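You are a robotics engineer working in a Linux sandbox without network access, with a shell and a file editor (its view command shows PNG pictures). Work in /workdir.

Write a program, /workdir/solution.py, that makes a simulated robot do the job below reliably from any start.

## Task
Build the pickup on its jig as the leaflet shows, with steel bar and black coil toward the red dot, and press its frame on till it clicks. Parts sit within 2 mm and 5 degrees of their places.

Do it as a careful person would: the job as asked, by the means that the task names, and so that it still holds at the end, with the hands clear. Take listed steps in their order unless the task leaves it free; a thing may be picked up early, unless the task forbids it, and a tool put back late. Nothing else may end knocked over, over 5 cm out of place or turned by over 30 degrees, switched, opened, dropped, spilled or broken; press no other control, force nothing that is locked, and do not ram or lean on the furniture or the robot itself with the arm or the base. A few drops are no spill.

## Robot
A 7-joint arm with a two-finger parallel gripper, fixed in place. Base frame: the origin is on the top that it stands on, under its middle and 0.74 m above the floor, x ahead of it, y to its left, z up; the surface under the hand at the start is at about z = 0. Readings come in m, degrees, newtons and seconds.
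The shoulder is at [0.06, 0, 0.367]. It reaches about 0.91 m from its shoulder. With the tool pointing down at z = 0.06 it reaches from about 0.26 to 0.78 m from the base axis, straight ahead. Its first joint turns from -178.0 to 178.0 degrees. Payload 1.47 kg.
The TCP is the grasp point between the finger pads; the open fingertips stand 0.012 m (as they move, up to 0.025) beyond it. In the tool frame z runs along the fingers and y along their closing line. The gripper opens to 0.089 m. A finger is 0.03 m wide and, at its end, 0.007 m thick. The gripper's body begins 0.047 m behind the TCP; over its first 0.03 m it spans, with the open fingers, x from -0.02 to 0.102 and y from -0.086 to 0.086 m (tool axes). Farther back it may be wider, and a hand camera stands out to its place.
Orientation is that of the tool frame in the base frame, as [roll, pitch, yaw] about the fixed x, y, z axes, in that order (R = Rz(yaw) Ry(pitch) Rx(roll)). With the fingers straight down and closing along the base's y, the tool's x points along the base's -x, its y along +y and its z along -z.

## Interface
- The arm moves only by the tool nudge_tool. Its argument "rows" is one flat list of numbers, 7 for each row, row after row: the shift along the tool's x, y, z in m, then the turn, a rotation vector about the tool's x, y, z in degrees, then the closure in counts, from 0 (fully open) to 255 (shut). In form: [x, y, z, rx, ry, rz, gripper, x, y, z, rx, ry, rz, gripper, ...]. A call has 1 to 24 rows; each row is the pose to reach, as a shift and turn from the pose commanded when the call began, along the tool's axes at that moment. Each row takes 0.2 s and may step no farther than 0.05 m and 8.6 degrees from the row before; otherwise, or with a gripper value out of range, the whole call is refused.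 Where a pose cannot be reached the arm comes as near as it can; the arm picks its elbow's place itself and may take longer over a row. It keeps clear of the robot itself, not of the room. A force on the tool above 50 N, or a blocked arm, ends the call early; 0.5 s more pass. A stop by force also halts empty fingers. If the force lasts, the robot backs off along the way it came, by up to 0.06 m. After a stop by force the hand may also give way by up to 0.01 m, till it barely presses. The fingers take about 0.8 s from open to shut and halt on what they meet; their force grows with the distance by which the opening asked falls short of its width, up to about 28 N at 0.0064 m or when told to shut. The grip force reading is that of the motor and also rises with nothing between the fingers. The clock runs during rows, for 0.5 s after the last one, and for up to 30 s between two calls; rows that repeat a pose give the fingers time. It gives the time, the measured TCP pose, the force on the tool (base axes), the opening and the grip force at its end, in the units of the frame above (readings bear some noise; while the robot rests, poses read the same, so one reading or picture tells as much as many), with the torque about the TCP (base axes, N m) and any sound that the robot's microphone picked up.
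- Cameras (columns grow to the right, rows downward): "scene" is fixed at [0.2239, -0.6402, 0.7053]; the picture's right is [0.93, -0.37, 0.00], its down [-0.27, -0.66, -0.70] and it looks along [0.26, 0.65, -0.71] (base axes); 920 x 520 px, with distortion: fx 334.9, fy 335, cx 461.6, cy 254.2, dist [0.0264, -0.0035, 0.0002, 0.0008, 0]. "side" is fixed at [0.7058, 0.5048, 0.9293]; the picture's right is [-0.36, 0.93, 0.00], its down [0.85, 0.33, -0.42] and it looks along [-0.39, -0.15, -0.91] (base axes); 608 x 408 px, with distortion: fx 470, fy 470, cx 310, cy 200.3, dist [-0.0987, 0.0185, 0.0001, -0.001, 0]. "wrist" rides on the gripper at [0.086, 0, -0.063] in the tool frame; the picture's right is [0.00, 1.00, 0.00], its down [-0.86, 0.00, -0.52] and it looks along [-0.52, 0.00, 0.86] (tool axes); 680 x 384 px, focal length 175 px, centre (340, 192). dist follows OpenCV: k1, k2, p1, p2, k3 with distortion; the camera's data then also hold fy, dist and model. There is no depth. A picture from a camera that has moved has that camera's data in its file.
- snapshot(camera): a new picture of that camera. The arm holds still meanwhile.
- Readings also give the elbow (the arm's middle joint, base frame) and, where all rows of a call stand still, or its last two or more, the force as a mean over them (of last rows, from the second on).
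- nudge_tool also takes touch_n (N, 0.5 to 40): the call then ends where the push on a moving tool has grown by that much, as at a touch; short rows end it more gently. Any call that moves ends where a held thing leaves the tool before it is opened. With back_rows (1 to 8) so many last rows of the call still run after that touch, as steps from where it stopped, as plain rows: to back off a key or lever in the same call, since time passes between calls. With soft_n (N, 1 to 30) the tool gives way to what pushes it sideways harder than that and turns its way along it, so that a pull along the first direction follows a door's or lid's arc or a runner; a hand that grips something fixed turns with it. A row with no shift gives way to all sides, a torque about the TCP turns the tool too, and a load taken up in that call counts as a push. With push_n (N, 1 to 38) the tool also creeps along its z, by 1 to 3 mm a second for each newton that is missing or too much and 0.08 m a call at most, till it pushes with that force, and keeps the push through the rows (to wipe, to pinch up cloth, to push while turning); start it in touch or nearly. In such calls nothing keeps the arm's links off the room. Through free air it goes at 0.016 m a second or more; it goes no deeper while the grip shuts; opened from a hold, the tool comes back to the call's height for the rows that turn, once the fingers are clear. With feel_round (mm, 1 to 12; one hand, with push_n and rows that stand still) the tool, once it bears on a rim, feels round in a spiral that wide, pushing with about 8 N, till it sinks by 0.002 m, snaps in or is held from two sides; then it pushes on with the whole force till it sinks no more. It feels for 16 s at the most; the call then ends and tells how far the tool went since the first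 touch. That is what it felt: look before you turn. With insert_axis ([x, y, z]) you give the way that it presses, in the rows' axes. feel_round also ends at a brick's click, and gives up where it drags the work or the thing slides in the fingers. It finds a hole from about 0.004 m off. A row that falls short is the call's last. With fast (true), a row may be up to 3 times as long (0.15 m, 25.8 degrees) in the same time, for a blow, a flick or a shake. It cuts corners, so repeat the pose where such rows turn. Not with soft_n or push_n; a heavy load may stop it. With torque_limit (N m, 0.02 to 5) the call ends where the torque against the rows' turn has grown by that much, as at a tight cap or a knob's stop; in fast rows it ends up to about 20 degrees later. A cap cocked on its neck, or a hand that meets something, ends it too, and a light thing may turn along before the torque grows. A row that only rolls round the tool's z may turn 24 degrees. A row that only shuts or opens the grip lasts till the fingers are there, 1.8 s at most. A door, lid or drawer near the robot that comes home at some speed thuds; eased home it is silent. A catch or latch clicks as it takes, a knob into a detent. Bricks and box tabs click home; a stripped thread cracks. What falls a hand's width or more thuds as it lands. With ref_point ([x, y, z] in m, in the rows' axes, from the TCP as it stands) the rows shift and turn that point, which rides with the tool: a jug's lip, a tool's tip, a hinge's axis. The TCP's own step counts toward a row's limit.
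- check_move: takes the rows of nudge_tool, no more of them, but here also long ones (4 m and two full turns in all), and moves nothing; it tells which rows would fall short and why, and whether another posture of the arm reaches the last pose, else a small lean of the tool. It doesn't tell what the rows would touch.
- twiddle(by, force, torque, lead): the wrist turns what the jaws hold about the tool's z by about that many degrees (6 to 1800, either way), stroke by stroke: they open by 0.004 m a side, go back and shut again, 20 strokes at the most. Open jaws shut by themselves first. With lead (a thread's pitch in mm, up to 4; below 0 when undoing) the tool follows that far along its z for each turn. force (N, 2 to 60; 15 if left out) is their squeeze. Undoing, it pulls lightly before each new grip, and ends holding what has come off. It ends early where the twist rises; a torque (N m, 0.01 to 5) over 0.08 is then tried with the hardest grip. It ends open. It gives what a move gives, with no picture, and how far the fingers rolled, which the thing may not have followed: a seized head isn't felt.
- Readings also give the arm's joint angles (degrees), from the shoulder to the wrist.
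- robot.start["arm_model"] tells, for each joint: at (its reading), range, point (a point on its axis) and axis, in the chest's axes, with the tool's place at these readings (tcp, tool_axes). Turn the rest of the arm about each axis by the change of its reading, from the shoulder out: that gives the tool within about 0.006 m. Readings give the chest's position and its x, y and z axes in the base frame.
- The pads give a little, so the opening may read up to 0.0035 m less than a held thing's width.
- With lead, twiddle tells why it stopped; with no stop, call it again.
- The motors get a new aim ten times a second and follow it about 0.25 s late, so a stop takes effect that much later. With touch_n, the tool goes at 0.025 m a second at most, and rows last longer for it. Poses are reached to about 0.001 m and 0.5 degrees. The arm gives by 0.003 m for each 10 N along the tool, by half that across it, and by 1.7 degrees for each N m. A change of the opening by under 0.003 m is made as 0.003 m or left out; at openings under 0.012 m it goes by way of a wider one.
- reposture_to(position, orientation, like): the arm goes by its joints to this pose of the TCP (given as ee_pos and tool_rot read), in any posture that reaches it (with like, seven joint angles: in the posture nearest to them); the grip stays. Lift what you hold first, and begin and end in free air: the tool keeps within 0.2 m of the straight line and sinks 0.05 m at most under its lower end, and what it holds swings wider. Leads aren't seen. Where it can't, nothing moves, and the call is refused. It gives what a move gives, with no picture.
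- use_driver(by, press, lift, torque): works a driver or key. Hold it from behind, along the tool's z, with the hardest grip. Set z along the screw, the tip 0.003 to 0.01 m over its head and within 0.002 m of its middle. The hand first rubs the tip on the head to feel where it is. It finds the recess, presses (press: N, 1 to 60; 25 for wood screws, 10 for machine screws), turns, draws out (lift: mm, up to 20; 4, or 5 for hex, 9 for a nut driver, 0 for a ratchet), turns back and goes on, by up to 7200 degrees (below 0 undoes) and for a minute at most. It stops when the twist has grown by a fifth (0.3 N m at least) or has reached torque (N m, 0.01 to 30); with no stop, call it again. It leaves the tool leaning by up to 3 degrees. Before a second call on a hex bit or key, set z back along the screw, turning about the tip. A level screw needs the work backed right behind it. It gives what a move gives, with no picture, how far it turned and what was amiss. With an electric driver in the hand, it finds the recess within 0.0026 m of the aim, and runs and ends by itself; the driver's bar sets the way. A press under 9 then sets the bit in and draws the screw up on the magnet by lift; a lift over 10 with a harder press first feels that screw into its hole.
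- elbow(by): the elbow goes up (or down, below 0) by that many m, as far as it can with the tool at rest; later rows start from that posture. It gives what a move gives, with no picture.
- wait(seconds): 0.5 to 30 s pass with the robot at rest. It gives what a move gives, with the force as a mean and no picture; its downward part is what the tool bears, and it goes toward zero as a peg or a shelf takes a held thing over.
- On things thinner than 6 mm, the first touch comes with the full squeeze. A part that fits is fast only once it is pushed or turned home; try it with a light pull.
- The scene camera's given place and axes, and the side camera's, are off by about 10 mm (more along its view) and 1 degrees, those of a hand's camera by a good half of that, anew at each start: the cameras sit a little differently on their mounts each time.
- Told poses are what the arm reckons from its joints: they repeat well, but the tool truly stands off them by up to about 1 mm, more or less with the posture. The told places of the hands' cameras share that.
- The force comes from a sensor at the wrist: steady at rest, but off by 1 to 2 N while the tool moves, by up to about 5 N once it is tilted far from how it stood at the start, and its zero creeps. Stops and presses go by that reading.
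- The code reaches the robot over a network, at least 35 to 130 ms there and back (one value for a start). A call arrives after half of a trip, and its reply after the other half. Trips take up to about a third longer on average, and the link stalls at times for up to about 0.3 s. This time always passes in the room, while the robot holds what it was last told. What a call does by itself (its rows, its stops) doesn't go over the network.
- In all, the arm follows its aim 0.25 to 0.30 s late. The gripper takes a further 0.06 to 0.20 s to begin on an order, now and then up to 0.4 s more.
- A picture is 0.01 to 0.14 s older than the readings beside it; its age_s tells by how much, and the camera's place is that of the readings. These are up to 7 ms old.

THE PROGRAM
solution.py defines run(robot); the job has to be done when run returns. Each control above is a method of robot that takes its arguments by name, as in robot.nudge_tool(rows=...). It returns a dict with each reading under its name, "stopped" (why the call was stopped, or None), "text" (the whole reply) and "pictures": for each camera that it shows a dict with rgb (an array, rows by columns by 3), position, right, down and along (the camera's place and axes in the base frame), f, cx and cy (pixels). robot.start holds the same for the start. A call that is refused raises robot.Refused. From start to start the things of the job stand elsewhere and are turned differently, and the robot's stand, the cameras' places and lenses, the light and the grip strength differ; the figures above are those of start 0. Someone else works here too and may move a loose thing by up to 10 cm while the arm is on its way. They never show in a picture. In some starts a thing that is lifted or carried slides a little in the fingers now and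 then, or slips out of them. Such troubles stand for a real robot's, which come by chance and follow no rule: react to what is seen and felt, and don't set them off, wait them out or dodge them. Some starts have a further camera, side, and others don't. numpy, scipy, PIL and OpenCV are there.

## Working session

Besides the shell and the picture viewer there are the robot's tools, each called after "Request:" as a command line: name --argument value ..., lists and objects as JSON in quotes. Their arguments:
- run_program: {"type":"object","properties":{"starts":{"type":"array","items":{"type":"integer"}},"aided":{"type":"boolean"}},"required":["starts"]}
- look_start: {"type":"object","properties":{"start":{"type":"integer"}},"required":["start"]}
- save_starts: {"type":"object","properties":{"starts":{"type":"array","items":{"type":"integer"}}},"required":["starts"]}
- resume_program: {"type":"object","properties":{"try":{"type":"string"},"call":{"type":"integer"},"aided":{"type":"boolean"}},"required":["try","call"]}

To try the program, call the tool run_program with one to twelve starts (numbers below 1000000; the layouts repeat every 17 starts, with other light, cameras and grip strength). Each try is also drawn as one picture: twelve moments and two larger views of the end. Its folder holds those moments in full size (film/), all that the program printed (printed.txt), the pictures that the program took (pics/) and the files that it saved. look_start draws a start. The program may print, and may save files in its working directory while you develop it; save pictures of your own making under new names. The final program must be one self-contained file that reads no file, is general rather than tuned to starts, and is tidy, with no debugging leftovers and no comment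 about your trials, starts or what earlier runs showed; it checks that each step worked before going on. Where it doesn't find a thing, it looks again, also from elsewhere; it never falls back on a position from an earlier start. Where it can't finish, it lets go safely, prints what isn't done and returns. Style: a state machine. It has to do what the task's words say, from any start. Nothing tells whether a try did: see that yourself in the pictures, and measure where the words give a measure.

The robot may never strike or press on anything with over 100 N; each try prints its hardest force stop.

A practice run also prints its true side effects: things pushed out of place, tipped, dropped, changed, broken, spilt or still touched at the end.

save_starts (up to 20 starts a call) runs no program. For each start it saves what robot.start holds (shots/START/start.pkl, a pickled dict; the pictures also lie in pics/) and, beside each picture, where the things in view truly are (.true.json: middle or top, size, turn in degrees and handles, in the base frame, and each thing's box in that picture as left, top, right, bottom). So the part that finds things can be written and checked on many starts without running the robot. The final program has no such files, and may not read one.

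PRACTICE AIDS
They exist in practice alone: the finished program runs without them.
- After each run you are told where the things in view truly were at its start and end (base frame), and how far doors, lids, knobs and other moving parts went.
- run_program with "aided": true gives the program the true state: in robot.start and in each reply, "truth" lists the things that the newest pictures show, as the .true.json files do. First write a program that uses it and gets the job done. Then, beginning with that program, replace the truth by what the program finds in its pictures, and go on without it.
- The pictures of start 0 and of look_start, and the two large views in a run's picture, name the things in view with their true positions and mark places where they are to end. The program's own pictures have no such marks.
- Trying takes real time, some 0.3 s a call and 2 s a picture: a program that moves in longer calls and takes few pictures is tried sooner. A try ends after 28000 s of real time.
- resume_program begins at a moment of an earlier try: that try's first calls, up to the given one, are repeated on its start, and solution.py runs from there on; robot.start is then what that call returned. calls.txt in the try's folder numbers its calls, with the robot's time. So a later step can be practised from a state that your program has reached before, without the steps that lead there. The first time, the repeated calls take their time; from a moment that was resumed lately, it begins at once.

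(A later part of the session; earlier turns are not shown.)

View /workdir/runs/042_start127/film.png

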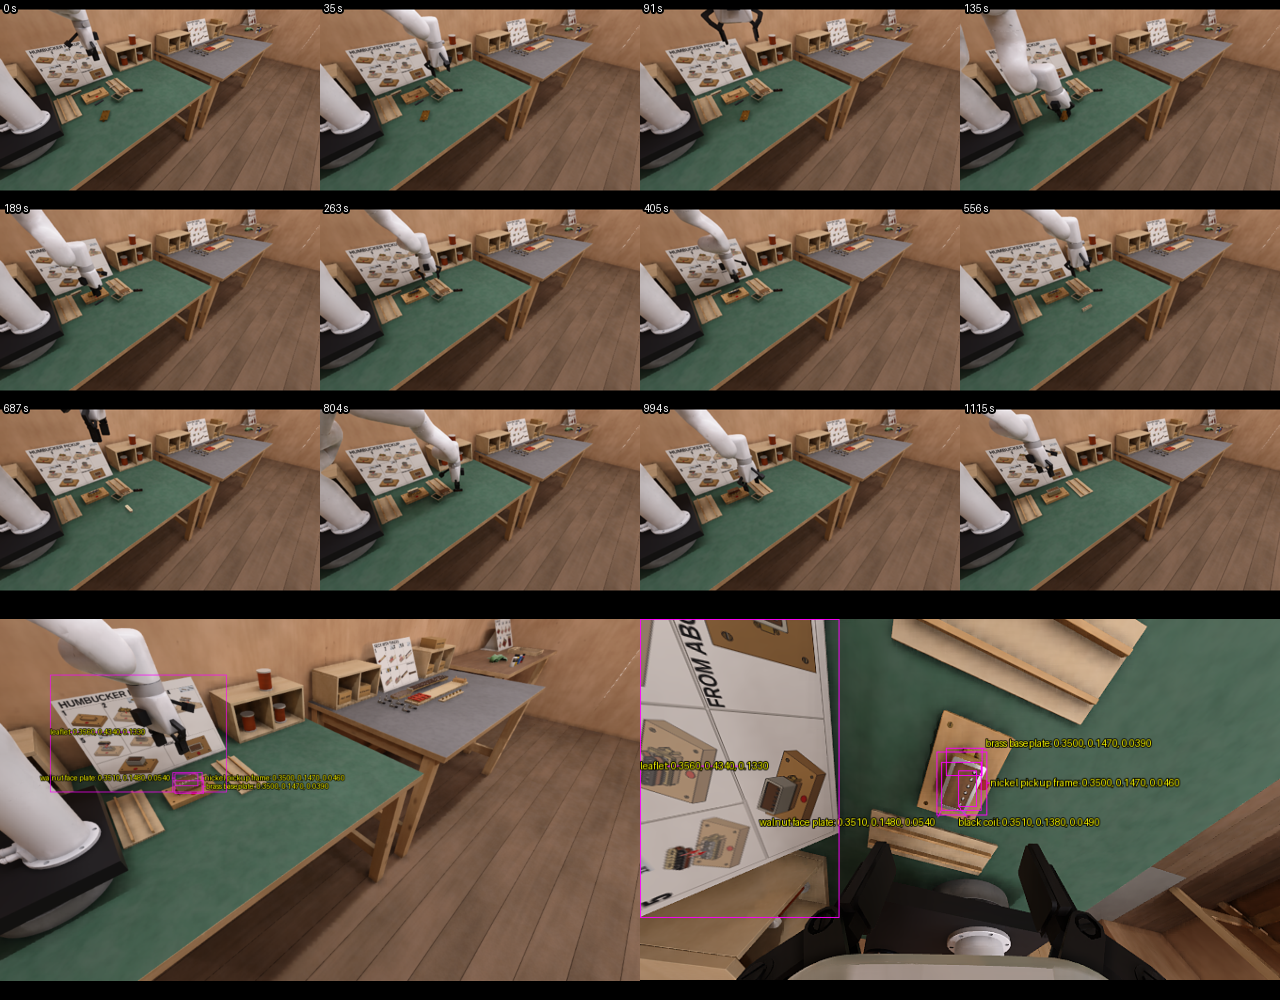

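```bash
cd /workdir && grep -v "bear " runs/042_start127/log.txt | cut -c1-200
```

```text
[0.0s c0 v0] look_out  q [  69  -12  -45  138  -11   51 -148]
   unwind [  69  -12  -45  138  -11   51 -148] 
   unwound [  0 -53   0 151   0  57   0] 0.0
[8.1s c6 v1] calibrate baseplate q [  0 -53   0 151   0  57   0]
   share [92]
   share [93]
[70.9s c53 v13] survey baseplate q [ 50  18 -45 129  20  40 -99]
   presence baseplate -1.0
   found baseplate:[-26, -217, 0, -3, 0, 53] magnet:[-8, -81, -1, 3, 0, -167] spacer:[138, 16, 14, 4, -24, -15] steel bar:[43, 93, 0, 3, 0, 12] cream coil:[-86, 122, 0, 0, 0, 10] black coil:[252, -137
[70.9s c53 v13] inspect baseplate q [ 50  18 -45 129  20  40 -99]
   unwind [  24   11  -41  160   34   13 -150] 
   unwound [-14 -21   0 123   0  78 -14] 1.0
   examine 0.75 [ -26.2 -216.8    0.6    0.6   -0.2   53.2]
   plan baseplate (True, 42, 4.0, array([  0. ,   0. ,  27.1, 180. ,   0. ,   0. ]), 'tilt', 0)
[106.0s c69 v16] take baseplate q [-12   5   2 166   1   9 110]
   share [81]
   gap 42.0 [-0.3 -0.3  0.1]
[136.2s c90 v17] approach baseplate q [-14  15   1 166   5  -1 -72]
[136.2s c90 v17] insert baseplate q [-14  15   1 166   5  -1 -72]
   in hand 1.2 [0.1 0.1 0.6] [-0.2  0.2 -0. ] base [ 0. -0.  0.]
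   stop stopped in row 10: the force on the tool changed by as much  [350.3 146.6  53. ] [-0.1 -0.2 -0.2]
   insert [ 0.4 -0.5 -0.7] [-0.1 -0.2 -0.2] 42.0
[160.0s c109 v18] check baseplate q [ 41   8 -12 158  10  13  19]
   presence baseplate 0.95
   seated? baseplate True [-0.  -0.4 -0.2 -0.3  0.3 -0. ]
[166.6s c116 v20] inspect magnet q [ 48   5 -10 166   5   9  53]
   examine 0.66 [  -8.2  -80.8   -0.1   -1.7    0.4 -167.3]
   plan magnet (True, 10, 4.0, array([  0. ,   0. ,  27.3, 180. ,   0. ,   0. ]), 'tilt', 0)
[187.0s c129 v23] take magnet q [ 33   7 -17 163  11  10 -15]
   share [88]
   gap 10.1 [-0.2 -0.5 -0.2]
[211.7s c149 v24] approach magnet q [ 26  16  -5 162  28   3 -20]
   presence baseplate 0.94
[215.9s c153 v25] insert magnet q [ 55   2 -22 168   3  11  30]
   in hand 0.91 [-0.1  0.1  0.2] [ 0.1  0.5 -0.1] base [-0.1 -0.5 -0.2]
   insert [ 0.5 -0.3 -1. ] [-0.2 -1.4  3.6] 10.1
[240.8s c172 v26] check magnet q [ 58   7 -28 159  12  15  18]
   presence magnet 1.1
   seated? magnet True [ 1.4 -0.3  0.8  1.5  0.2  0.9]
[246.2s c178 v28] inspect spacer q [ 64   4 -26 166   8  11  50]
   examine 0.52 [137.9  16.5  13.8   4.1 -22.8 -14.9]
   plan spacer (array([ 100., -260.,   -0.,   -0.,    0.,    0.]), np.float64(7.5), 4.5, array([  0. ,   0. ,  27.2, 180. ,   0. ,   0. ]), 'tilt', 23)
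[265.7s c191 v31] take spacer q [ 35  27 -13 129  13  26 -48]
   share [89]
   gap 7.6 [ 0.  -0.5  0. ]
[294.1s c212 v32] relay spacer q [ 49  32 -16 146  25 -16  26]
   stop stopped in row 19: the force on the tool changed by as much  [ 449.7 -113.1   27.5] [-0.4 -0.7  0.3]
[307.3s c218 v32] inspect spacer q [-17  23   1 142  -1  16 -15]
   examine 0.7 [  98.2 -260.5    0.1    4.6   -0.   179.8]
   plan spacer (True, 58, 4.0, array([ -0. ,  12. ,  22.9, 180. ,   0. ,  90. ]), 'tilt', 0)
[324.6s c230 v35] take spacer q [-24  19   8 141  -7  20 -70]
   share [91]
   gap 58.0 [-0.2 -0.3 -0.1]
[345.3s c243 v36] approach spacer q [ -4  28 -11 139  20  15  57]
   presence baseplate 0.89
   presence magnet 0.85
[353.8s c248 v37] insert spacer q [ -7   7  25 161 -16  12 -57]
   in hand 1.32 [0.1 0.2 0. ] [-0.4  0.  -0. ] base [ 0.3 -0.2 -0.1]
   insert [0.4 0.5 0.2] [-1.7 -0.1  5. ] 58.0
[378.4s c267 v38] check spacer q [ -2  10  28 156 -16  15 -49]
   presence spacer 1.21
   seated? spacer True [ 0.4 -0.2 -0.8 -0.6 -0.1  0.2]
[383.7s c273 v40] inspect steel bar q [-10   5  26 164 -10  12 -54]
   examine 0.72 [42.9 93.3 -0.2 -0.3 -0.2 12.3]
   plan steel bar (True, 58, 4.0, array([ -0. , -12. ,  22.9, 180. ,   0. ,  90. ]), 'tilt', 0)
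[402.7s c286 v43] take steel bar q [ 18  21  15 139 -15  21  46]
   share [87]
   gap 58.0 [-0.5 -0.4  0.2]
[430.2s c306 v44] approach steel bar q [  6  30  23 138 -38  18 -40]
   presence baseplate 0.99
   presence spacer 1.38
   presence magnet 0.88
[435.0s c310 v45] insert steel bar q [-24   7  32 163 -18  12 -64]
   in hand 1.55 [-0.3  0.2  0.3] [-2. -0.  0.] base [ 0.5 -0.3 -0. ]
   stop stopped in row 15: the force on the tool changed by as much  [351.2 125.5  58. ] [-0.7 -0.3  1.5]
   insert [ 0.3  0.2 -0.3] [-0.7 -0.3  1.5] 58.0
[457.9s c328 v46] check steel bar q [-23   8  41 160 -14  13 -59]
   unwind [-23   8  41 160 -14  13 -59] 
   unwound [ 15 -21   0 123   0  78 -86] 0.0
   presence steel bar 1.22
   seated? steel bar True [ 0.5  0.5 -0.7 -1.1  0.1 -0. ]
[471.6s c339 v48] inspect cream coil q [ 15   6  -1 161   1  13 -86]
   examine 0.8 [-86.  122.5   0.5   0.4  -0.1   9.5]
   plan cream coil (array([ 100., -260.,   -0.,   -0.,    0.,   -0.]), np.float64(18.4), 4.5, array([  0. ,   0. ,  26.7, 180. ,   0. ,   0. ]), 'tilt', 0)
[490.6s c352 v51] take cream coil q [ 35  12  14 154 -12  14  41]
   share [97]
   gap 18.1 [-0.6 -0.2  0.2]
[516.5s c372 v52] relay cream coil q [ 42  20   7 154 -20   7  58]
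   stop stopped in row 7: the held thing left the tool; the commande [ 450.  -113.2   42.8] [-0.6 -0.4  0.1]
!! Setback in 'relay': the fingers aren't holding the cream coil
[524.2s c375 v52] recover cream coil q [-11  27  -4 141   8  13 -22]
[530.8s c379 v52] survey cream coil q [ -8  10  -8 143   3  27 -19]
   presence cream coil -0.77
   found cream coil:[97, -242, 9, 82, 0, 2] black coil:[251, -137, 0, -2, 1, -36] face plate:[170, -90, 16, -1, 0, 0] frame:[96, -126, 0, -1, 0, 103]
[592.4s c426 v64] inspect cream coil q [ 44  16 -40 129  16  39 -97]
   unwind [ 42  33 -52 137  54  32 -33] 
   unwound [-16 -21   0 123   0  79  84] 0.0
   examine 0.5 [  97.8 -254.2    9.8  -96.7   -0.1    2.6]
   plan cream coil (array([ 100. , -260. ,    5.7,  -38. ,    0. ,  -90. ]), np.float64(64.6), 4.5, array([ -0. , -12.7,  14.3, -90. , -90. ,   0. ]), 'tilt', 0)
[633.7s c450 v69] take cream coil q [-22  19   5 142  -5  19  48]
   share [61]
   gap 63.6 [ 0.1 -0.4  0.4]
[656.8s c464 v70] relay cream coil q [-36  28  17 140 -41  16 -74]
   stop stopped in row 19: the force on the tool changed by as much  [ 449.7 -113.1   24.8] [ 0.  -0.3  0.4]
[671.9s c471 v70] inspect cream coil q [-31  56  -1 153 -26 -78 -15]
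   unwind [-74  20  47 150 -45  21  14] 
   unwound [   5  -23  -18  123   -7   79 -150] 1.0
   examine 0.79 [ 103.4 -260.1    0.6    0.1   -0.1  -90.1]
   plan cream coil (True, 64, 4.0, array([ -0. ,   7. ,  22.3, 180. ,   0. ,  90. ]), 'tilt', 0)
[698.7s c488 v73] take cream coil q [ 15  22 -26 140  27  22 -95]
   share [93]
   gap 63.6 [-0.4 -0.2  0.3]
[727.0s c509 v74] approach cream coil q [ 19  33 -29 135  45  21 -49]
   presence baseplate 0.88
   presence steel bar 0.66
   presence spacer 1.18
   presence magnet 0.85
[732.7s c513 v75] insert cream coil q [ 41   7 -18 161  12  12 -78]
   in hand 1.46 [ 0.1  0.2 -0.1] [-0.1  0.1 -0. ] base [ 0.5  0.1 -0.1]
   stop stopped in row 10: the force on the tool changed by as much  [351.  164.1  64.1] [-0.7 -0.7  0.9]
   insert [0.  0.7 0.5] [-0.7 -0.7  0.9] 63.6
[754.5s c531 v76] check cream coil q [ 51   7 -20 157  10  16 -68]
   presence cream coil 1.3
   seated? cream coil True [ 0.3 -0.6 -0.3 -2.1  0.3  0.1]
[759.6s c537 v78] inspect black coil q [ 46   2 -26 164   5  14 -65]
   unwind [ 48  50 -49 109  53  47  50] 
   unwound [  1 -21   0 123   0  78   1] 1.0
   examine 0.85 [ 250.6 -136.9   -1.5   -0.9    0.   143.9]
   plan black coil (array([ 100., -260.,   -0.,    0.,    0.,    0.]), np.float64(18.4), 4.5, array([  0. ,   0. ,  29.9, 180. ,   0. ,   0. ]), 'tilt', 1)
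[789.7s c555 v81] take black coil q [  1  37   0 109   0  34   1]
   share [70]
   gap 18.1 [-0.4 -0.1  0.2]
[818.9s c575 v82] relay black coil q [ -24   44   24  110  -30   32 -123]
   stop stopped in row 20: the force on the tool changed by as much  [ 450.9 -114.1   28.3] [-0.2 -0.4  0.4]
[834.6s c582 v82] inspect black coil q [-13  23  -2 141   4  16 -19]
   examine 0.83 [ 100.3 -261.1   -0.7    0.8    0.1    0.4]
   plan black coil (True, 64, 4.0, array([ -0. ,  -7.5,  22.3, 180. ,   0. ,  90. ]), 'tilt', 0)
[851.3s c594 v85] take black coil q [-19  19   4 141  -3  19 -72]
   share [76]
   gap 63.6 [-0.4  0.   0.4]
[875.3s c612 v86] approach black coil q [ -25   27    6  140  -11   13 -100]
   presence baseplate 0.89
   presence cream coil 1.56
   presence steel bar 1.01
[880.2s c616 v87] insert black coil q [ -4   6  16 163  -9  11 -69]
   in hand 1.96 [ 0.3  0.1 -0. ] [ 0.6 -0.5  0.2] base [ 0.7 -0.   0.1]
   stop stopped in row 10: the force on the tool changed by as much  [351.2 131.1  63.8] [-0.9 -0.1  1. ]
   insert [-0.1  0.2  0.1] [-0.9 -0.1  1. ] 63.6
[902.5s c634 v88] check black coil q [  3   5  20 159  -8  16 -59]
   presence black coil 2.06
   seated? black coil True [ 0.2  0.6 -0.7 -0.3  0.5 -0.5]
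[907.7s c640 v90] inspect face plate q [ -2   1  17 165  -2  13 -64]
   examine 0.5 [169.9 -89.8  16.2   0.    0.1   0. ]
   plan face plate (True, 68, 4.0, array([ -0. ,   0. ,  15.3, 180. ,   0. ,  90. ]), 'tilt', 0)
[927.1s c653 v93] take face plate q [ 10  27  -3 128   3  26   5]
   share [87]
   gap 67.6 [-0.5 -0.2  0. ]
[955.2s c674 v94] approach face plate q [ -6  32  11 128 -16  22 -72]
   presence baseplate 0.99
   presence black coil 1.91
   presence cream coil 1.56
[959.6s c678 v95] insert face plate q [ -5   7  20 162 -10  12 -66]
   in hand 1.12 [0.1 0.2 0.1] [-0.2 -0.1 -0.1] base [0.8 0.2 0. ]
   insert [ 0.6  0.5 -0.5] [-0.6 -0.6  3.3] 67.6
[980.4s c695 v96] check face plate q [  0   5  25 158  -7  16 -58]
   presence face plate 1.4
   seated? face plate True [ 0.3  0.6 -0.2 -0.5 -0.5 -0.1]
[984.4s c700 v98] inspect frame q [ -4   0  22 165   1  15 -64]
   examine 0.71 [  95.9 -126.     0.4   -0.     0.2  -76.8]
   plan frame (True, 42, 4.0, array([  0. ,   0. ,  36.1, 180. ,   0. ,   0. ]), 'tilt', 0)
[1003.5s c713 v101] take frame q [  2  18   0 144   0  19   4]
   share [97]
   gap 42.0 [-0.3  0.   0.2]
[1032.2s c734 v102] approach frame q [ 14  22  -8 145  13  14  70]
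   presence baseplate 1.04
   presence face plate 0.8
[1037.8s c738 v103] insert frame q [ 28  -3   4 168   0  15  32]
   in hand 0.96 [-0.   0.1  0.2] [0.1 0.4 0.6] base [ 0.8  0.6 -0.5]
   stop stopped in row 19: the force on the tool changed by as much  [349.8 148.1  71.5] [-0.3 -0.2 -0.2]
   insert [-0.8 -0.1  1.8] [-0.3 -0.2 -0.2] 42.0
[1076.7s c769 v104] check frame q [ 26   5   1 159  -2  15  30]
   presence frame 1.32
   seated? frame True [ 0.   0.1  1.   0.3  0.3 -0.1]
[1082.0s c775 v106] press  q [ 31   1   5 166  -1  13  56]
   stop stopped in row 10: the force on the tool changed by as much  [351.  147.6  83.4] [-0.9 -0.2  0.6]
   heard snap
   stop stopped in row 4: the held thing left the tool; the commande [351.4 147.7  82.5] [0.  0.  0.3]
[1112.9s c797 v106] finish  q [ 24   1   3 159   1  20   6]
!! The pickup is built and its frame has clicked.
```

```bash
cd /workdir && grep -v "bear " runs/042_start123/log.txt | cut -c1-220 | sed -n 1,140p
```

```text
[0.0s c0 v0] look_out  q [-19   6  -6 121   1  53 154]
   unwind [-19   6  -6 121   1  53 154] 
   unwound [  0 -53   0 151   0  57   0] 1.0
[7.9s c6 v1] calibrate baseplate q [  0 -53   0 151   0  57   0]
   share [96]
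   unwind [ 58 -39 -58 167 -47  47 -47] 
   unwound [ 44 -21  -1 123   0  79 -48] 1.0
   share [95]
[75.0s c60 v13] survey baseplate q [ 13  21 -15 118   8  41 -98]
   presence baseplate -0.95
   found baseplate:[32, 117, 0, -2, 0, 159] magnet:[-67, 79, 0, -1, 0, -16] spacer:[261, -10, 0, 14, 0, -115] steel bar:[-161, -14, 9, 78, 0, -98] cream coil:[-158, -95, 13, -12, 9, 122] black coil:[-66, -144, 0, -4, -1,
[75.0s c60 v13] inspect baseplate q [ 13  21 -15 118   8  41 -98]
   examine 0.77 [ 31.5 116.6   0.3   0.5   0.1 -21.2]
   plan baseplate (True, 42, 4.0, array([  0. ,   0. ,  27.1, 180. ,   0. ,   0. ]), 'tilt', 0)
[101.0s c72 v16] take baseplate q [ 71  29 -35 133  37  28  87]
   share [84]
   gap 41.9 [0.  0.2 0.4]
[119.4s c85 v17] approach baseplate q [ 54  30 -20 135  32  19  28]
[119.4s c85 v17] insert baseplate q [ 54  30 -20 135  32  19  28]
   in hand 0.95 [ 0.1  0.3 -0. ] [-0.6  0.1 -0. ] base [ 0. -0.  0.]
   insert [ 0.2  0.4 -0.5] [-1.1 -0.2  4.1] 41.9
[141.7s c105 v18] check baseplate q [ 42  14 -22 152  21  16   0]
   presence baseplate 0.93
   seated? baseplate True [-0.1  0.3 -0.2  0.6  0.5  0.4]
[146.4s c111 v20] inspect magnet q [ 47   7 -24 164  16  11   8]
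   examine 0.51 [-67.2  78.8  -0.7  -1.   -0.8 163.7]
   plan magnet (True, 10, 4.0, array([  0. ,   0. ,  27.3, 180. ,   0. ,   0. ]), 'tilt', 0)
[161.2s c123 v23] take magnet q [  48   11  -17  157   14   13 -121]
   share [84]
   gap 0.0 [0.2 0.  0.1]
!! Setback in 'take': the fingers aren't holding the magnet
[181.9s c138 v24] recover magnet q [ 51  25  -9 152  46   5  14]
[187.5s c141 v24] survey magnet q [ 75  -3 -44 159  -4  23  52]
   unwind [ 61 -30 -49 160 -32  46  24] 
   unwound [  12  -21   -1  123    0   78 -105] 0.0
   presence magnet 0.02
   found magnet:[-32, 151, 0, 2, 0, -24] spacer:[260, -10, 0, 12, 0, -115] steel bar:[-167, -13, 10, 100, 0, 81] cream coil:[-158, -95, 13, -10, 10, 122] black coil:[-67, -145, 0, 2, 0, 114] face plate:[170, -90, 16, -1,
[250.3s c192 v36] inspect magnet q [  42   28  -46  118   28   45 -110]
   unwind [ 99  34 -55 139  57  33  37] 
   unwound [ 39 -21   2 123   0  78 141] 1.0
   examine 0.57 [-31.6 150.5   0.1   0.7  -0.2 -24.1]
   plan magnet (True, 10, 2.2, array([  0. ,   0. ,  27.3, 180. ,   0. ,   0. ]), 'tilt', 0)
[284.3s c208 v39] take magnet q [ 37  20   4 140  -2  20 143]
   share [88]
   gap 10.1 [-0.1  0.4  1.1]
[310.7s c229 v40] approach magnet q [ 27  25   9 142 -17  14  76]
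   presence baseplate 1.01
[315.0s c233 v41] insert magnet q [ -1   5  18 163  -8  13  24]
   in hand 1.07 [-0.2  0.3  0.3] [ 0.4 -0.1 -0.3] base [-0.2  0.2  0.3]
   insert [ 0.2  0.3 -0.2] [ 0.4 -0.1  1.4] 10.1
[337.8s c253 v42] check magnet q [ -2  10  16 153 -10  18  23]
   presence magnet 1.43
   seated? magnet True [0.6 0.2 1.2 0.  0.1 0.4]
[342.4s c259 v44] inspect spacer q [ -1   5  18 164  -8  12  25]
   examine 0.72 [ 259.1   -9.9   -0.1    1.4    0.1 -115.6]
   plan spacer (True, 58, 4.0, array([ -0. ,  12. ,  22.9, 180. ,   0. ,  90. ]), 'tilt', 0)
[357.8s c271 v47] take spacer q [ -22   58   39   84  -42   54 -130]
   share [93]
   gap 58.0 [ 0.  -0.1  0.3]
[387.5s c293 v48] approach spacer q [ 3 52  6 89 -7 39 37]
   presence baseplate 0.9
   presence magnet 0.94
[393.4s c297 v49] insert spacer q [-30  14  35 153 -29  17 -59]
   in hand 1.31 [ 0.2  0.4 -0. ] [ 1.5 -0.3 -0.1] base [-0.2  0.2  0.1]
   insert [ 0.2 -0.3 -0.4] [ 0.2 -0.1  1.7] 58.0
[417.6s c318 v50] check spacer q [-20  15  35 149 -29  21 -48]
   presence spacer 1.36
   seated? spacer True [ 0.1 -1.  -1.   0.4  0.2  0.2]
[422.2s c324 v52] inspect steel bar q [-32  15  34 152 -28  18 -72]
   unwind [ -45    5   56  165   11   28 -159] 
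   unwound [  53   -8  -29  108    3   96 -156] 0.0
   examine 0.42 [-159.9  -13.8   10.4  101.9   -0.7  -98.4]
   plan steel bar (array([  25. , -260. ,    3.8,   90. ,    0. ,  180. ]), np.float64(58.0), 4.5, array([ -0. ,  23.4,   7.2,   0. ,  66. , -90. ]), 'tilt', 24)
[458.8s c350 v57] take steel bar q [ 28   4   6 163 -16  31 170]
   share [81]
   gap 58.0 [ 0.  -0.2  0.7]
[485.6s c370 v58] relay steel bar q [ 28  12  -7 164  27  29   3]
   stop stopped in row 19: the force on the tool changed by as much  [ 423.6 -156.6   27.6] [-0.1 -0.2  0.5]
[498.7s c376 v58] inspect steel bar q [ -4  31 -27 129  49  48  20]
   unwind [ -4  31 -27 129  49  48  20] 
   unwound [-16 -21   0 123   0  78  85] 1.0
   examine 0.66 [  23.4 -260.3    3.7   87.9    0.2 -180. ]
   plan steel bar (array([  25. , -260. ,    2.3,   37.3,    0. ,   45. ]), np.float64(58.0), 4.5, array([  0. ,  19.1,  14.4,  90. , -90. ,   0. ]), 'tilt', 0)
[534.3s c401 v63] take steel bar q [-10  18 -13 145  13  19 146]
   share [83]
   gap 58.0 [-0.3 -0.1  0.6]
[564.2s c421 v64] relay steel bar q [-46  27  18 141 -30  15 -90]
   stop stopped in row 19: the force on the tool changed by as much  [ 420.6 -158.9   26.1] [-0.2 -0.1  0. ]
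[580.0s c428 v64] inspect steel bar q [ 21  58 -19 156  30 -66  39]
   examine 0.8 [  24.2 -259.5   -0.3    1.4    0.    45.2]
   plan steel bar (True, 58, 4.0, array([ -0. , -12. ,  22.9, 180. ,   0. ,  90. ]), 'tilt', 0)
[595.4s c440 v67] take steel bar q [ -14   21  -11  138   11   21 -155]
   share [90]
   gap 58.0 [-0.3  0.2  0.4]
[620.5s c459 v68] approach steel bar q [ 14  30 -29 141  50  19 -16]
   presence baseplate 1.09
   presence spacer 1.48
   presence magnet 1.23
[626.8s c463 v69] insert steel bar q [ 17  11 -12 155   6  15 -91]
   in hand 1.67 [ 0.1  0.2 -1.1] [ 1.  -0.2  0.2] base [-0.1 -0.2  0. ]
   insert [ 0.4  0.2 -0.3] [-0.3 -0.3  3. ] 58.0
[649.2s c483 v70] check steel bar q [ 28  11 -14 153   4  18 -79]
   presence steel bar 1.28
   seated? steel bar True [ 0.9  0.3 -0.7  0.4 -0.2 -0.2]
[654.0s c489 v72] inspect cream coil q [ 23   9 -16 157  10  14 -83]
   examine 0.61 [-157.1  -94.2   13.2   15.4  -10.1  -57.8]
   plan cream coil (array([  25. , -260. ,    2.9,    0. ,    0. ,  180. ]), np.float64(20.3), 4.5, array([  17.8,    5.1,   29.4, -165.3,  -35.1,  171.4]), 'tilt', 26)
[666.3s c501 v75] take cream coil q [  16    2  -26  166   20   30 -169]
   share [98]
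   SHORT ['out of reach, approached as far as the arm can: row 1 (row 1: joint 7 at its end (1 is at the shoulder); short by 0.006 m and 0.0 degrees)']
!! Setback in 'take': the arm is cramped
[675.9s c508 v76] recover cream coil q [  22    0  -39  170   37   33 -176]
[680.1s c511 v76] survey cream coil q [  13  -15  -38  169   11   43 -156]
   presence cream coil -0.85
   found cream coil:[-158, -95, 13, 12, -11, -58] black coil:[-66, -144, 0, 0, 0, 114] face plate:[170, -90, 16, 1, 0, 1] frame:[62, -134, 0, 0, 0, -72]
[738.1s c558 v88] inspect cream coil q [  37   26  -40  118   24   44 -108]
   unwind [  41    2  -50  166   22   30 -170] 
   unwound [  28  -10  -36  109    4   94 -147] 0.0
   examine 0.63 [-156.9  -94.1   13.4   16.1  -10.1  -57.7]
   plan cream coil (array([  25., -260.,    0.,    0.,    0.,  180.]), np.float64(18.4), 4.5, array([ 40.3,  -0. ,  30.7, 180. , -36. , 180. ]), 'tilt', 30)
[762.5s c572 v91] take cream coil q [  32    2  -41  166   22   30 -170]
   share [98]
   gap 0.0 [-0.3 -0.2  1.2]
!! Setback in 'take': the fingers aren't holding the cream coil
[781.4s c586 v92] recover cream coil q [  77  -31 -127  167  -22   20 -154]
[786.4s c589 v92] survey cream coil q [  41  -32  -85  165  -16   42 -152]
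   unwind [  41  -32  -85  165  -16   42 -152] 
   unwound [ 16 -21   0 123   0  79   0] 0.0
   unwind [ 57 -38 -58 167 -46  47 -48] 
   unwound [ 44 -21  -1 123   0  78 -47] 1.0
   presence cream coil -0.82
   found cream coil:[-163, -92, 13, 10, -10, -49] black coil:[-66, -144, 0, 1, 0, 114] face plate:[170, -90, 16, -3, 0, 1] frame:[62, -134, 0, 0, 0, -72]
[856.0s c645 v104] inspect cream coil q [ 13  21 -15 119   8  41 -97]
   examine 0.57 [-162.3  -91.2   12.8   10.8  -10.7  -47. ]
   plan cream coil (array([  25., -260.,    0.,   -0.,    0.,    0.]), np.float64(18.4), 4.5, array([ 25.3,   0. ,  33.9, 180. ,  36. ,   0. ]), 'tilt', 27)
[875.0s c656 v107] take cream coil q [   4    1  -14  167   19   29 -168]
   share [91]
   gap 18.0 [-0.5  0.   0.3]
[897.7s c670 v108] relay cream coil q [ -6   6 -12 167  42  33 -15]
   stop stopped in row 20: the force on the tool changed by as much  [ 450.4 -163.4   33.4] [-0.3 -0.3  0.5]
```

```bash
cd /workdir && cat src/g_build.py
```

```text
# ---------------------------------------------------------------- the job

LOOK_OUTS = [turn(z=bearing) @ downward((380, 0, 420), swing, 25)
             for bearing, swing in ((0, 0), (35, 0), (-35, 0), (20, 60), (-20, -60))]


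class Builder:
    """The state machine. Each state is a method that gives the next one.

    obstacle is a part that has to be moved before the next one, reviewed tells that the stack has just been looked
    over, and sunk that the part last held was felt to go down into its seat. A part that a review misses in the
    stack stays trusted till it has been picked up elsewhere.
    """

    SETBACKS = 25
    PICKS = 14
    SURE = 0.2
    NUDGES = ((0, 0), (0, 0), (0.8, 0), (-0.8, 0), (0, 0.7), (0, -0.7), (1.6, 0), (-1.6, 0))

    def __init__(self, robot):
        self.robot = robot
        self.hand = Hand(robot)
        self.bench = None
        self.restart = self.look_out
        self.look_outs = iter(LOOK_OUTS)
        self.views = []
        self.transfer = None
        self.held = None
        self.setbacks = 0
        self.picks = dict.fromkeys(STEPS, 0)
        self.obstacle = None
        self.trusted = set()
        self.reviewed = False
        self.sunk = False

    @property
    def part(self):
        """The part whose turn it is."""
        return next((part for part in STEPS if part not in self.bench.built), None)

    @property
    def holding(self):
        """Whether the fingers stand as wide as the part that they should hold."""
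        grip = self.transfer.grip
        return -4.0 - grip.squeeze < self.hand.gap - grip.width < 3.0

    @property
    def may_book(self):
        """Whether the next part counts as built once it is seen in its seat.

        A magnet that has fallen in may ride on an end stop, which hardly shows, so it has to be put in again.
        """
        return self.part is not MAGNET or self.sunk or MAGNET in self.trusted

    def run(self):
        state = self.look_out
        while state:
            try:
                state = state()
            except (Setback, self.robot.Refused) as trouble:
                print(f"Setback in '{state.__name__}': {trouble}")
                self.setbacks += 1
                if isinstance(trouble, Cramp) and self.bench:
                    self.bench.shunned.append(trouble.goal)
                if state == self.finish:
                    return
                state = self.recover if self.setbacks < self.SETBACKS else self.finish

    # ---- helpers

    def travel(self, goal):
        self.hand.follow(self.bench.route(self.hand.aim, goal, self.hand.gap, self.held))

    def go(self, goal):
        """Takes the hand to a pose. An arm that is cramped, or twisted and empty, is unwound on the way."""
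        if self.held or self.hand.twist < 45:
            with suppress(Cramp):
                return self.travel(goal)
        self.hand.unwind(overhead(goal))
        self.travel(goal)

    def look_from(self, pose):
        self.go(pose)
        return self.hand.look()

    def close_ups(self, target, asides):
        views = []
        for aside in asides:
            pose = next(viewpoints(self.bench, target, aside, views, self.hand.aim), None)
            if pose is None:
                raise Setback("there is no room for a close look")
            views.append(self.look_from(pose))
        return views

    def measure(self, part, guess, views):
        """Seeks a part about a guessed body. Gives its body, or None if the views don't show it there.

        A faint look counts if the part has turned up at that place again and again.
        """
        bench = self.bench
        search = Search(bench, views, lambda points: norm(points[:, :2] - guess.centre[:2], axis=1) < 60,
                        piled=any(overlap(guess, other) for other in bench.loose.values()))
        merit, body = search.examine(part, [guess.pose, *(body.pose for _, body in search.candidates(part)[:3])])
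        if merit < self.SURE - 0.06 * min(bench.misses_at(part, body), 2):
            bench.misses.append((part, guess.centre))
            return None
        body.pose = search.bedded(part, body.pose)
        return body

    def book(self, body):
        """Counts the part whose turn it was as built. The baseplate sets the place of all others."""
        bench, part = self.bench, self.part
        if part is BASEPLATE:
            x, y, _, _, _, yaw = to_step(inv(bench.base) @ body.pose)
            bench.base = bench.base @ shift(x, y) @ turn(z=yaw)
        bench.built = [step for step in STEPS if step in (*bench.built, part)]
        self.trusted.add(part)

    def check_grip(self):
        if not self.holding:
            raise Setback(f"the fingers aren't holding the {self.transfer.part.name}")

    def reach_for(self, pose):
        """Lowers the open fingers around a part at that pose.

        Tips that are to go right down on what it lies on feel for that, and allow for their growth as they close.
        """
        hand, part, grip = self.hand, self.transfer.part, self.transfer.grip
        tool = pose @ grip.tool
        hand.settle(backed_off(pose, grip, HOVER - 10))
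        hand.line_to(tool, stride=2.5, touch_n=4)
        hand.rest()
        if norm(hand.pose[:3, 3] - tool[:3, 3]) > 2.5:
            hand.line_to(backed_off(pose, grip, HOVER), stride=10)
            raise Setback(f"the fingers met something on their way to the {part.name}")
        if grip.flush:
            hand.rise(-5, stride=1, touch_n=2.5)
            hand.rest()
            hand.rise(tip_depth(grip.width) - tip_depth(grip.opening) - 0.7)

    def let_go(self):
        self.held = None
        self.hand.open_to(self.hand.gap + 6)
        self.hand.rise(35)
        self.hand.open_to(OPEN)

    def lower(self, tool):
        """Lowers what is held onto the mat, where it should touch at that pose of the tool."""
        self.go(shift(z=25) @ tool)
        self.hand.line_to(shift(z=-4) @ tool, stride=1.5, touch_n=2)
        self.hand.rest()

    def put_aside(self):
        """Lays whatever is still held on the open mat, and opens the hand."""
        if self.held and self.hand.pinches:
            part, grip, roll = self.transfer.part, self.transfer.grip, self.transfer.roll
            spot = set_down_pose(self.bench, part, grip, roll, free_spots(self.bench, part))
            try:
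                if spot is not None:
                    self.lower(spot @ grip.tool)
            finally:
                self.let_go()
        self.held = None
        if self.hand.pinches:
            self.hand.open_to(self.hand.gap + 8)

    # ---- states

    def look_out(self):
        """Looks for the jig from high up."""
        pose = next(self.look_outs, None)
        if pose is None:
            return self.finish
        self.hand.mount = View.MOUNT
        self.hand.unwind(pose)
        self.views = [self.hand.look()]
        guess = find_jig(self.views[0])
        if guess is None:
            return self.look_out
        self.bench = Bench(guess)
        return self.calibrate

    def calibrate(self):
        """Measures the jig, the camera's place in the hand and the leaflet."""
        bench = self.bench
        views = self.views + [self.look_from(pose) for pose in jig_viewpoints(bench.frame, 85)]
        jig_pose, self.hand.mount, share = fit_jig(bench.frame, views)
        if share < 0.72:
            return self.look_out
        self.bench = bench = Bench(jig_pose, find_leaflet(jig_pose, views))
        views += [self.look_from(pose) for pose in survey_viewpoints(bench, wide=False)]
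        jig_pose, self.hand.mount, _ = refit_jig(jig_pose, views, (4, 3, 2, 1.5, 1.2))
        self.bench = bench = Bench(jig_pose, bench.leaflet)
        self.views = views[1:]
        board = apply(jig_pose, outline(50, 42, 20)[:, 0])
        bench.wood = np.median(shades(board, views[1:5], bench.jig.boxes.grown(-1)))
        self.restart = self.survey
        return self.survey

    def survey(self):
        """Finds all loose parts afresh. One that has fallen into its seat counts as built."""
        bench = self.bench
        bench.loose = {}
        views = self.views or [self.look_from(pose) for pose in (*jig_viewpoints(bench.frame, 115),
                                                                 *survey_viewpoints(bench, wide=False))]
        self.views = []
        while self.part and self.may_book and (body := bench.seen_seated(self.part, views[1:4])):
            self.book(body)
        missing = [part for part in STEPS if part not in bench.built]
        found = Search(bench, views, bench.within_reach).find(missing)
        if len(found) < len(missing):
            views += [self.look_from(pose) for pose in survey_viewpoints(bench, wide=True)]
            found = Search(bench, views, bench.within_reach).find(missing)
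        bench.loose = found
        if self.part and self.part not in found:
            faint = Search(bench, views, bench.within_reach, piled=True).candidates(self.part, least=-0.3)
            if not faint:
                raise Setback(f"the {self.part.name} isn't to be seen")
            found[self.part] = faint[0][1]
        return self.inspect if self.part else self.press

    def review(self):
        """Lays the held part aside and sees from several sides which of the built parts are still in the stack."""
        bench = self.bench
        self.put_aside()
        views = [self.look_from(pose) for pose in jig_viewpoints(bench.frame, 115)]
        bench.built = bench.remaining(views[1:])
        self.views = views + [self.look_from(pose) for pose in survey_viewpoints(bench, wide=False)]
        self.reviewed = True
        return self.survey

    def inspect(self):
        """Measures the next part, or one that is in its way, from close by, and plans how to take it."""
        bench, part = self.bench, self.obstacle or self.part
        self.obstacle = None
        guess = bench.loose[part]
        self.views = self.close_ups(guess.centre, (35, 95, 95, 95, 95) if roll_of(guess.pose) else (35, 35, 35))
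        del bench.loose[part]
        at_seat = part is self.part and norm(guess.centre - bench.seat_of(part)[:3, 3]) < 30
        body = bench.seen_seated(part, self.views) if at_seat else None
        if body and self.may_book:
            return self.accept(body)
        body = body or self.measure(part, guess, self.views)
        if body is None:
            raise Setback(f"the {part.name} isn't where it was")
        bench.loose[part] = body
        self.picks[part] += 1
        if self.picks[part] > self.PICKS:
            return self.finish
        self.transfer = plan_transfer(bench, part, to_seat=part is self.part)
        return self.take if self.transfer else self.loosen

    def loosen(self):
        """Makes room for the fingers: has a neighbour of the next part moved, or drags the part by its top."""
        hand, bench, part = self.hand, self.bench, self.part
        self.obstacle = find_obstacle(bench, part)
        if self.obstacle:
            return self.inspect
        plan = plan_dragging(bench, part)
        if plan is None:
            bench.shunned, bench.fumbles = [], []
            raise Setback(f"there is no way to take the {part.name}")
        tool, way = plan
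        hand.open_to(0)
        self.go(shift(z=25) @ tool)
        hand.settle(shift(z=20) @ tool)
        hand.rise(-24, stride=1.5, touch_n=2)
        hand.rest()
        hand.line_to(way @ hand.aim, stride=2.5, push_n=4, soft_n=8)
        hand.rest()
        hand.rise(35)
        hand.open_to(OPEN)
        bench.loose[part].pose = way @ bench.loose[part].pose
        return self.inspect

    def take(self):
        """Has a last look at the part from right above it, grips it and lifts it."""
        hand, part, grip = self.hand, self.transfer.part, self.transfer.grip
        body = self.bench.loose[part]
        self.bench.fumbles.append(body.pose @ grip.tool)
        hand.open_to(grip.opening)
        view = self.look_from(backed_off(body.pose, grip, HOVER))
        body.slack = (1, 1, 0, 0, 0, 1) if tilt_of(body.pose) < 0.1 else (0.5,) * 6
        adjust([body], [*self.views, view], self.bench.bodies(without=part), reaches=(2, 1.5, 1.2))
        if support(part.shape.edges, body.pose[None], [EdgeMap(view)])[0] < 0.25 * part.clarity:
            raise Setback(f"the {part.name} has been moved")
        pose = view.told @ inv(view.tool) @ body.pose
        self.reach_for(pose)
        in_hand = inv(hand.pose) @ pose
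        hand.open_to(grip.closing)
        self.check_grip()
        in_hand[1, 3] -= apply(in_hand, (0, 0, part.shape.size[2] / 2))[1]
        self.held = Body(part.shape, in_hand, held=True)
        del self.bench.loose[part]
        self.trusted, self.sunk = set(self.bench.built), False
        hand.line_to(backed_off(pose, grip, 20), stride=5)
        self.check_grip()
        self.bench.fumbles.clear()
        return self.approach if self.transfer.spot is None else self.relay

    def relay(self):
        """Sets the part down on the open mat, to take it again with a better grip."""
        part, spot = self.transfer.part, self.transfer.spot
        self.lower(spot @ self.transfer.grip.tool)
        self.check_grip()
        self.let_go()
        lying = shift(*spot[:2, 3]) @ turn(z=heading_of(spot)) @ inv(footing(part, roll_of(spot))[0])
        self.bench.loose[part] = Body(part.shape, lying)
        return self.inspect

    def approach(self):
        """Carries the part to the jig and, looking past it, makes sure that the stack is as it was left."""
        bench, part = self.bench, self.transfer.part
        hover = shift(z=part.entry + 8) @ bench.seat_of(part) @ inv(self.held.pose)
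        poses = [hover @ shift(-past) for past in (55, 45, 35) if bench.roomy(hover @ shift(-past), self.hand.gap, 6)]
        if bench.built and poses and not self.reviewed:
            view = self.look_from(poses[0])
            if bench.remaining([view]) != bench.built:
                return self.review
            stack, = bench.stack()
            stack.slack = (0.6, 0.6, 0, 0, 0, 0.5)
            adjust([stack, bench.jig], [view], reaches=(2, 1.5, 1.2))
            bench.base = stack.pose
        return self.insert

    def insert(self):
        """Brings the part over its seat by sight and lowers it into it; where it catches, it tries anew."""
        hand, bench, part = self.hand, self.bench, self.transfer.part
        self.reviewed = False
        self.go(shift(z=part.entry) @ bench.seat_of(part) @ inv(self.held.pose))
        for tries, (x, y) in enumerate(self.NUDGES):
            goal = self.sight_seat(part)
            hand.settle(shift(z=part.entry - 1) @ goal @ shift(x, y))
            self.check_grip()
            hand.rise(-part.entry - 1, stride=1.5, touch_n=8, soft_n=1.5)
            hand.rest()
            self.sunk = self.holding and hand.pose[2, 3] - goal[2, 3] < 0.9 + 0.1 * tries + 2.3 * part.proud
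            if self.sunk or not self.holding:
                if self.sunk and part is FRAME:
                    hand.bear_down(most=34, depth=5)
                self.let_go()
                return self.check
            hand.rise(part.entry + goal[2, 3] - hand.pose[2, 3], stride=4)
        return self.review

    def sight_seat(self, part):
        """Measures the part in the fingers and the jig under it. Gives the tool's pose that seats the part."""
        bench, view = self.bench, self.hand.look()
        self.check_grip()
        self.held, score = find_in_hand(part, self.held.pose, view)
        adjust([bench.jig, *bench.stack()], [view], [self.held], reaches=(3, 2, 1.5, 1.2))
        goal = bench.seat_of(part) @ inv(self.held.pose)
        room = finger_boxes(self.hand.gap).at(goal).clearance(bench.clutter(), 1)
        if score < 0.5 or tilt_of(goal) < 170 or room < -1.2:
            raise Setback(f"the {part.name} has slid too far in the fingers")
        return view.told @ inv(view.tool) @ goal

    def check(self):
        """Sees whether the part that was let go lies in its seat."""
        bench, part = self.bench, self.part
        expected = Body(part.shape, bench.seat_of(part))
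        body = bench.seen_seated(part, [self.hand.look(), *self.close_ups(expected.centre, (35,))])
        if (body and self.may_book) or (part is FRAME and self.hand.clicked):
            return self.accept(body or expected)
        bench.loose[part] = expected
        return self.inspect

    def accept(self, body):
        """Books a seated part, and gives the state for the next one."""
        self.book(body)
        self.views = []
        if self.part is None:
            return self.press
        return self.inspect if self.part in self.bench.loose else self.survey

    def press(self):
        """Presses on the frame's long rims with the fingertips till it clicks."""
        hand = self.hand
        for x, swing in ((0, 20), (0, -20), (8, 20), (-8, -20)):
            if hand.clicked:
                break
            hand.open_to(36)
            top = self.bench.seat_of(FRAME) @ downward((x, 0, FRAME.shape.size[2] + tip_depth(36)), swing)
            self.go(shift(z=9) @ top)
            hand.settle(shift(z=8) @ top)
            hand.rise(-9, stride=1, touch_n=3)
            hand.bear_down(most=38, depth=4.5)
            self.let_go()
        return self.finish

    def recover(self):
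        """Frees the hand after a setback, to look at everything again."""
        self.hand.rest()
        self.put_aside()
        self.hand.lift_to(130, stride=10)
        self.hand.open_to(OPEN)
        self.views, self.obstacle, self.reviewed = [], None, False
        if self.bench:
            self.bench.built = [part for part in STEPS if part in self.trusted]
        return self.restart

    def finish(self):
        """Takes the hand clear and tells what isn't done."""
        built = self.bench.built if self.bench else []
        undone = [f"the {part.name} isn't in its seat" for part in STEPS if part not in built]
        undone += ["the frame hasn't clicked"] * (not self.hand.clicked)
        print("Not done: " + "; ".join(undone) + "." if undone else "The pickup is built and its frame has clicked.")
        self.put_aside()
        self.hand.lift_to(180, stride=20)
        self.hand.open_to(OPEN)
        return None


def run(robot):
    Builder(robot).run()
```

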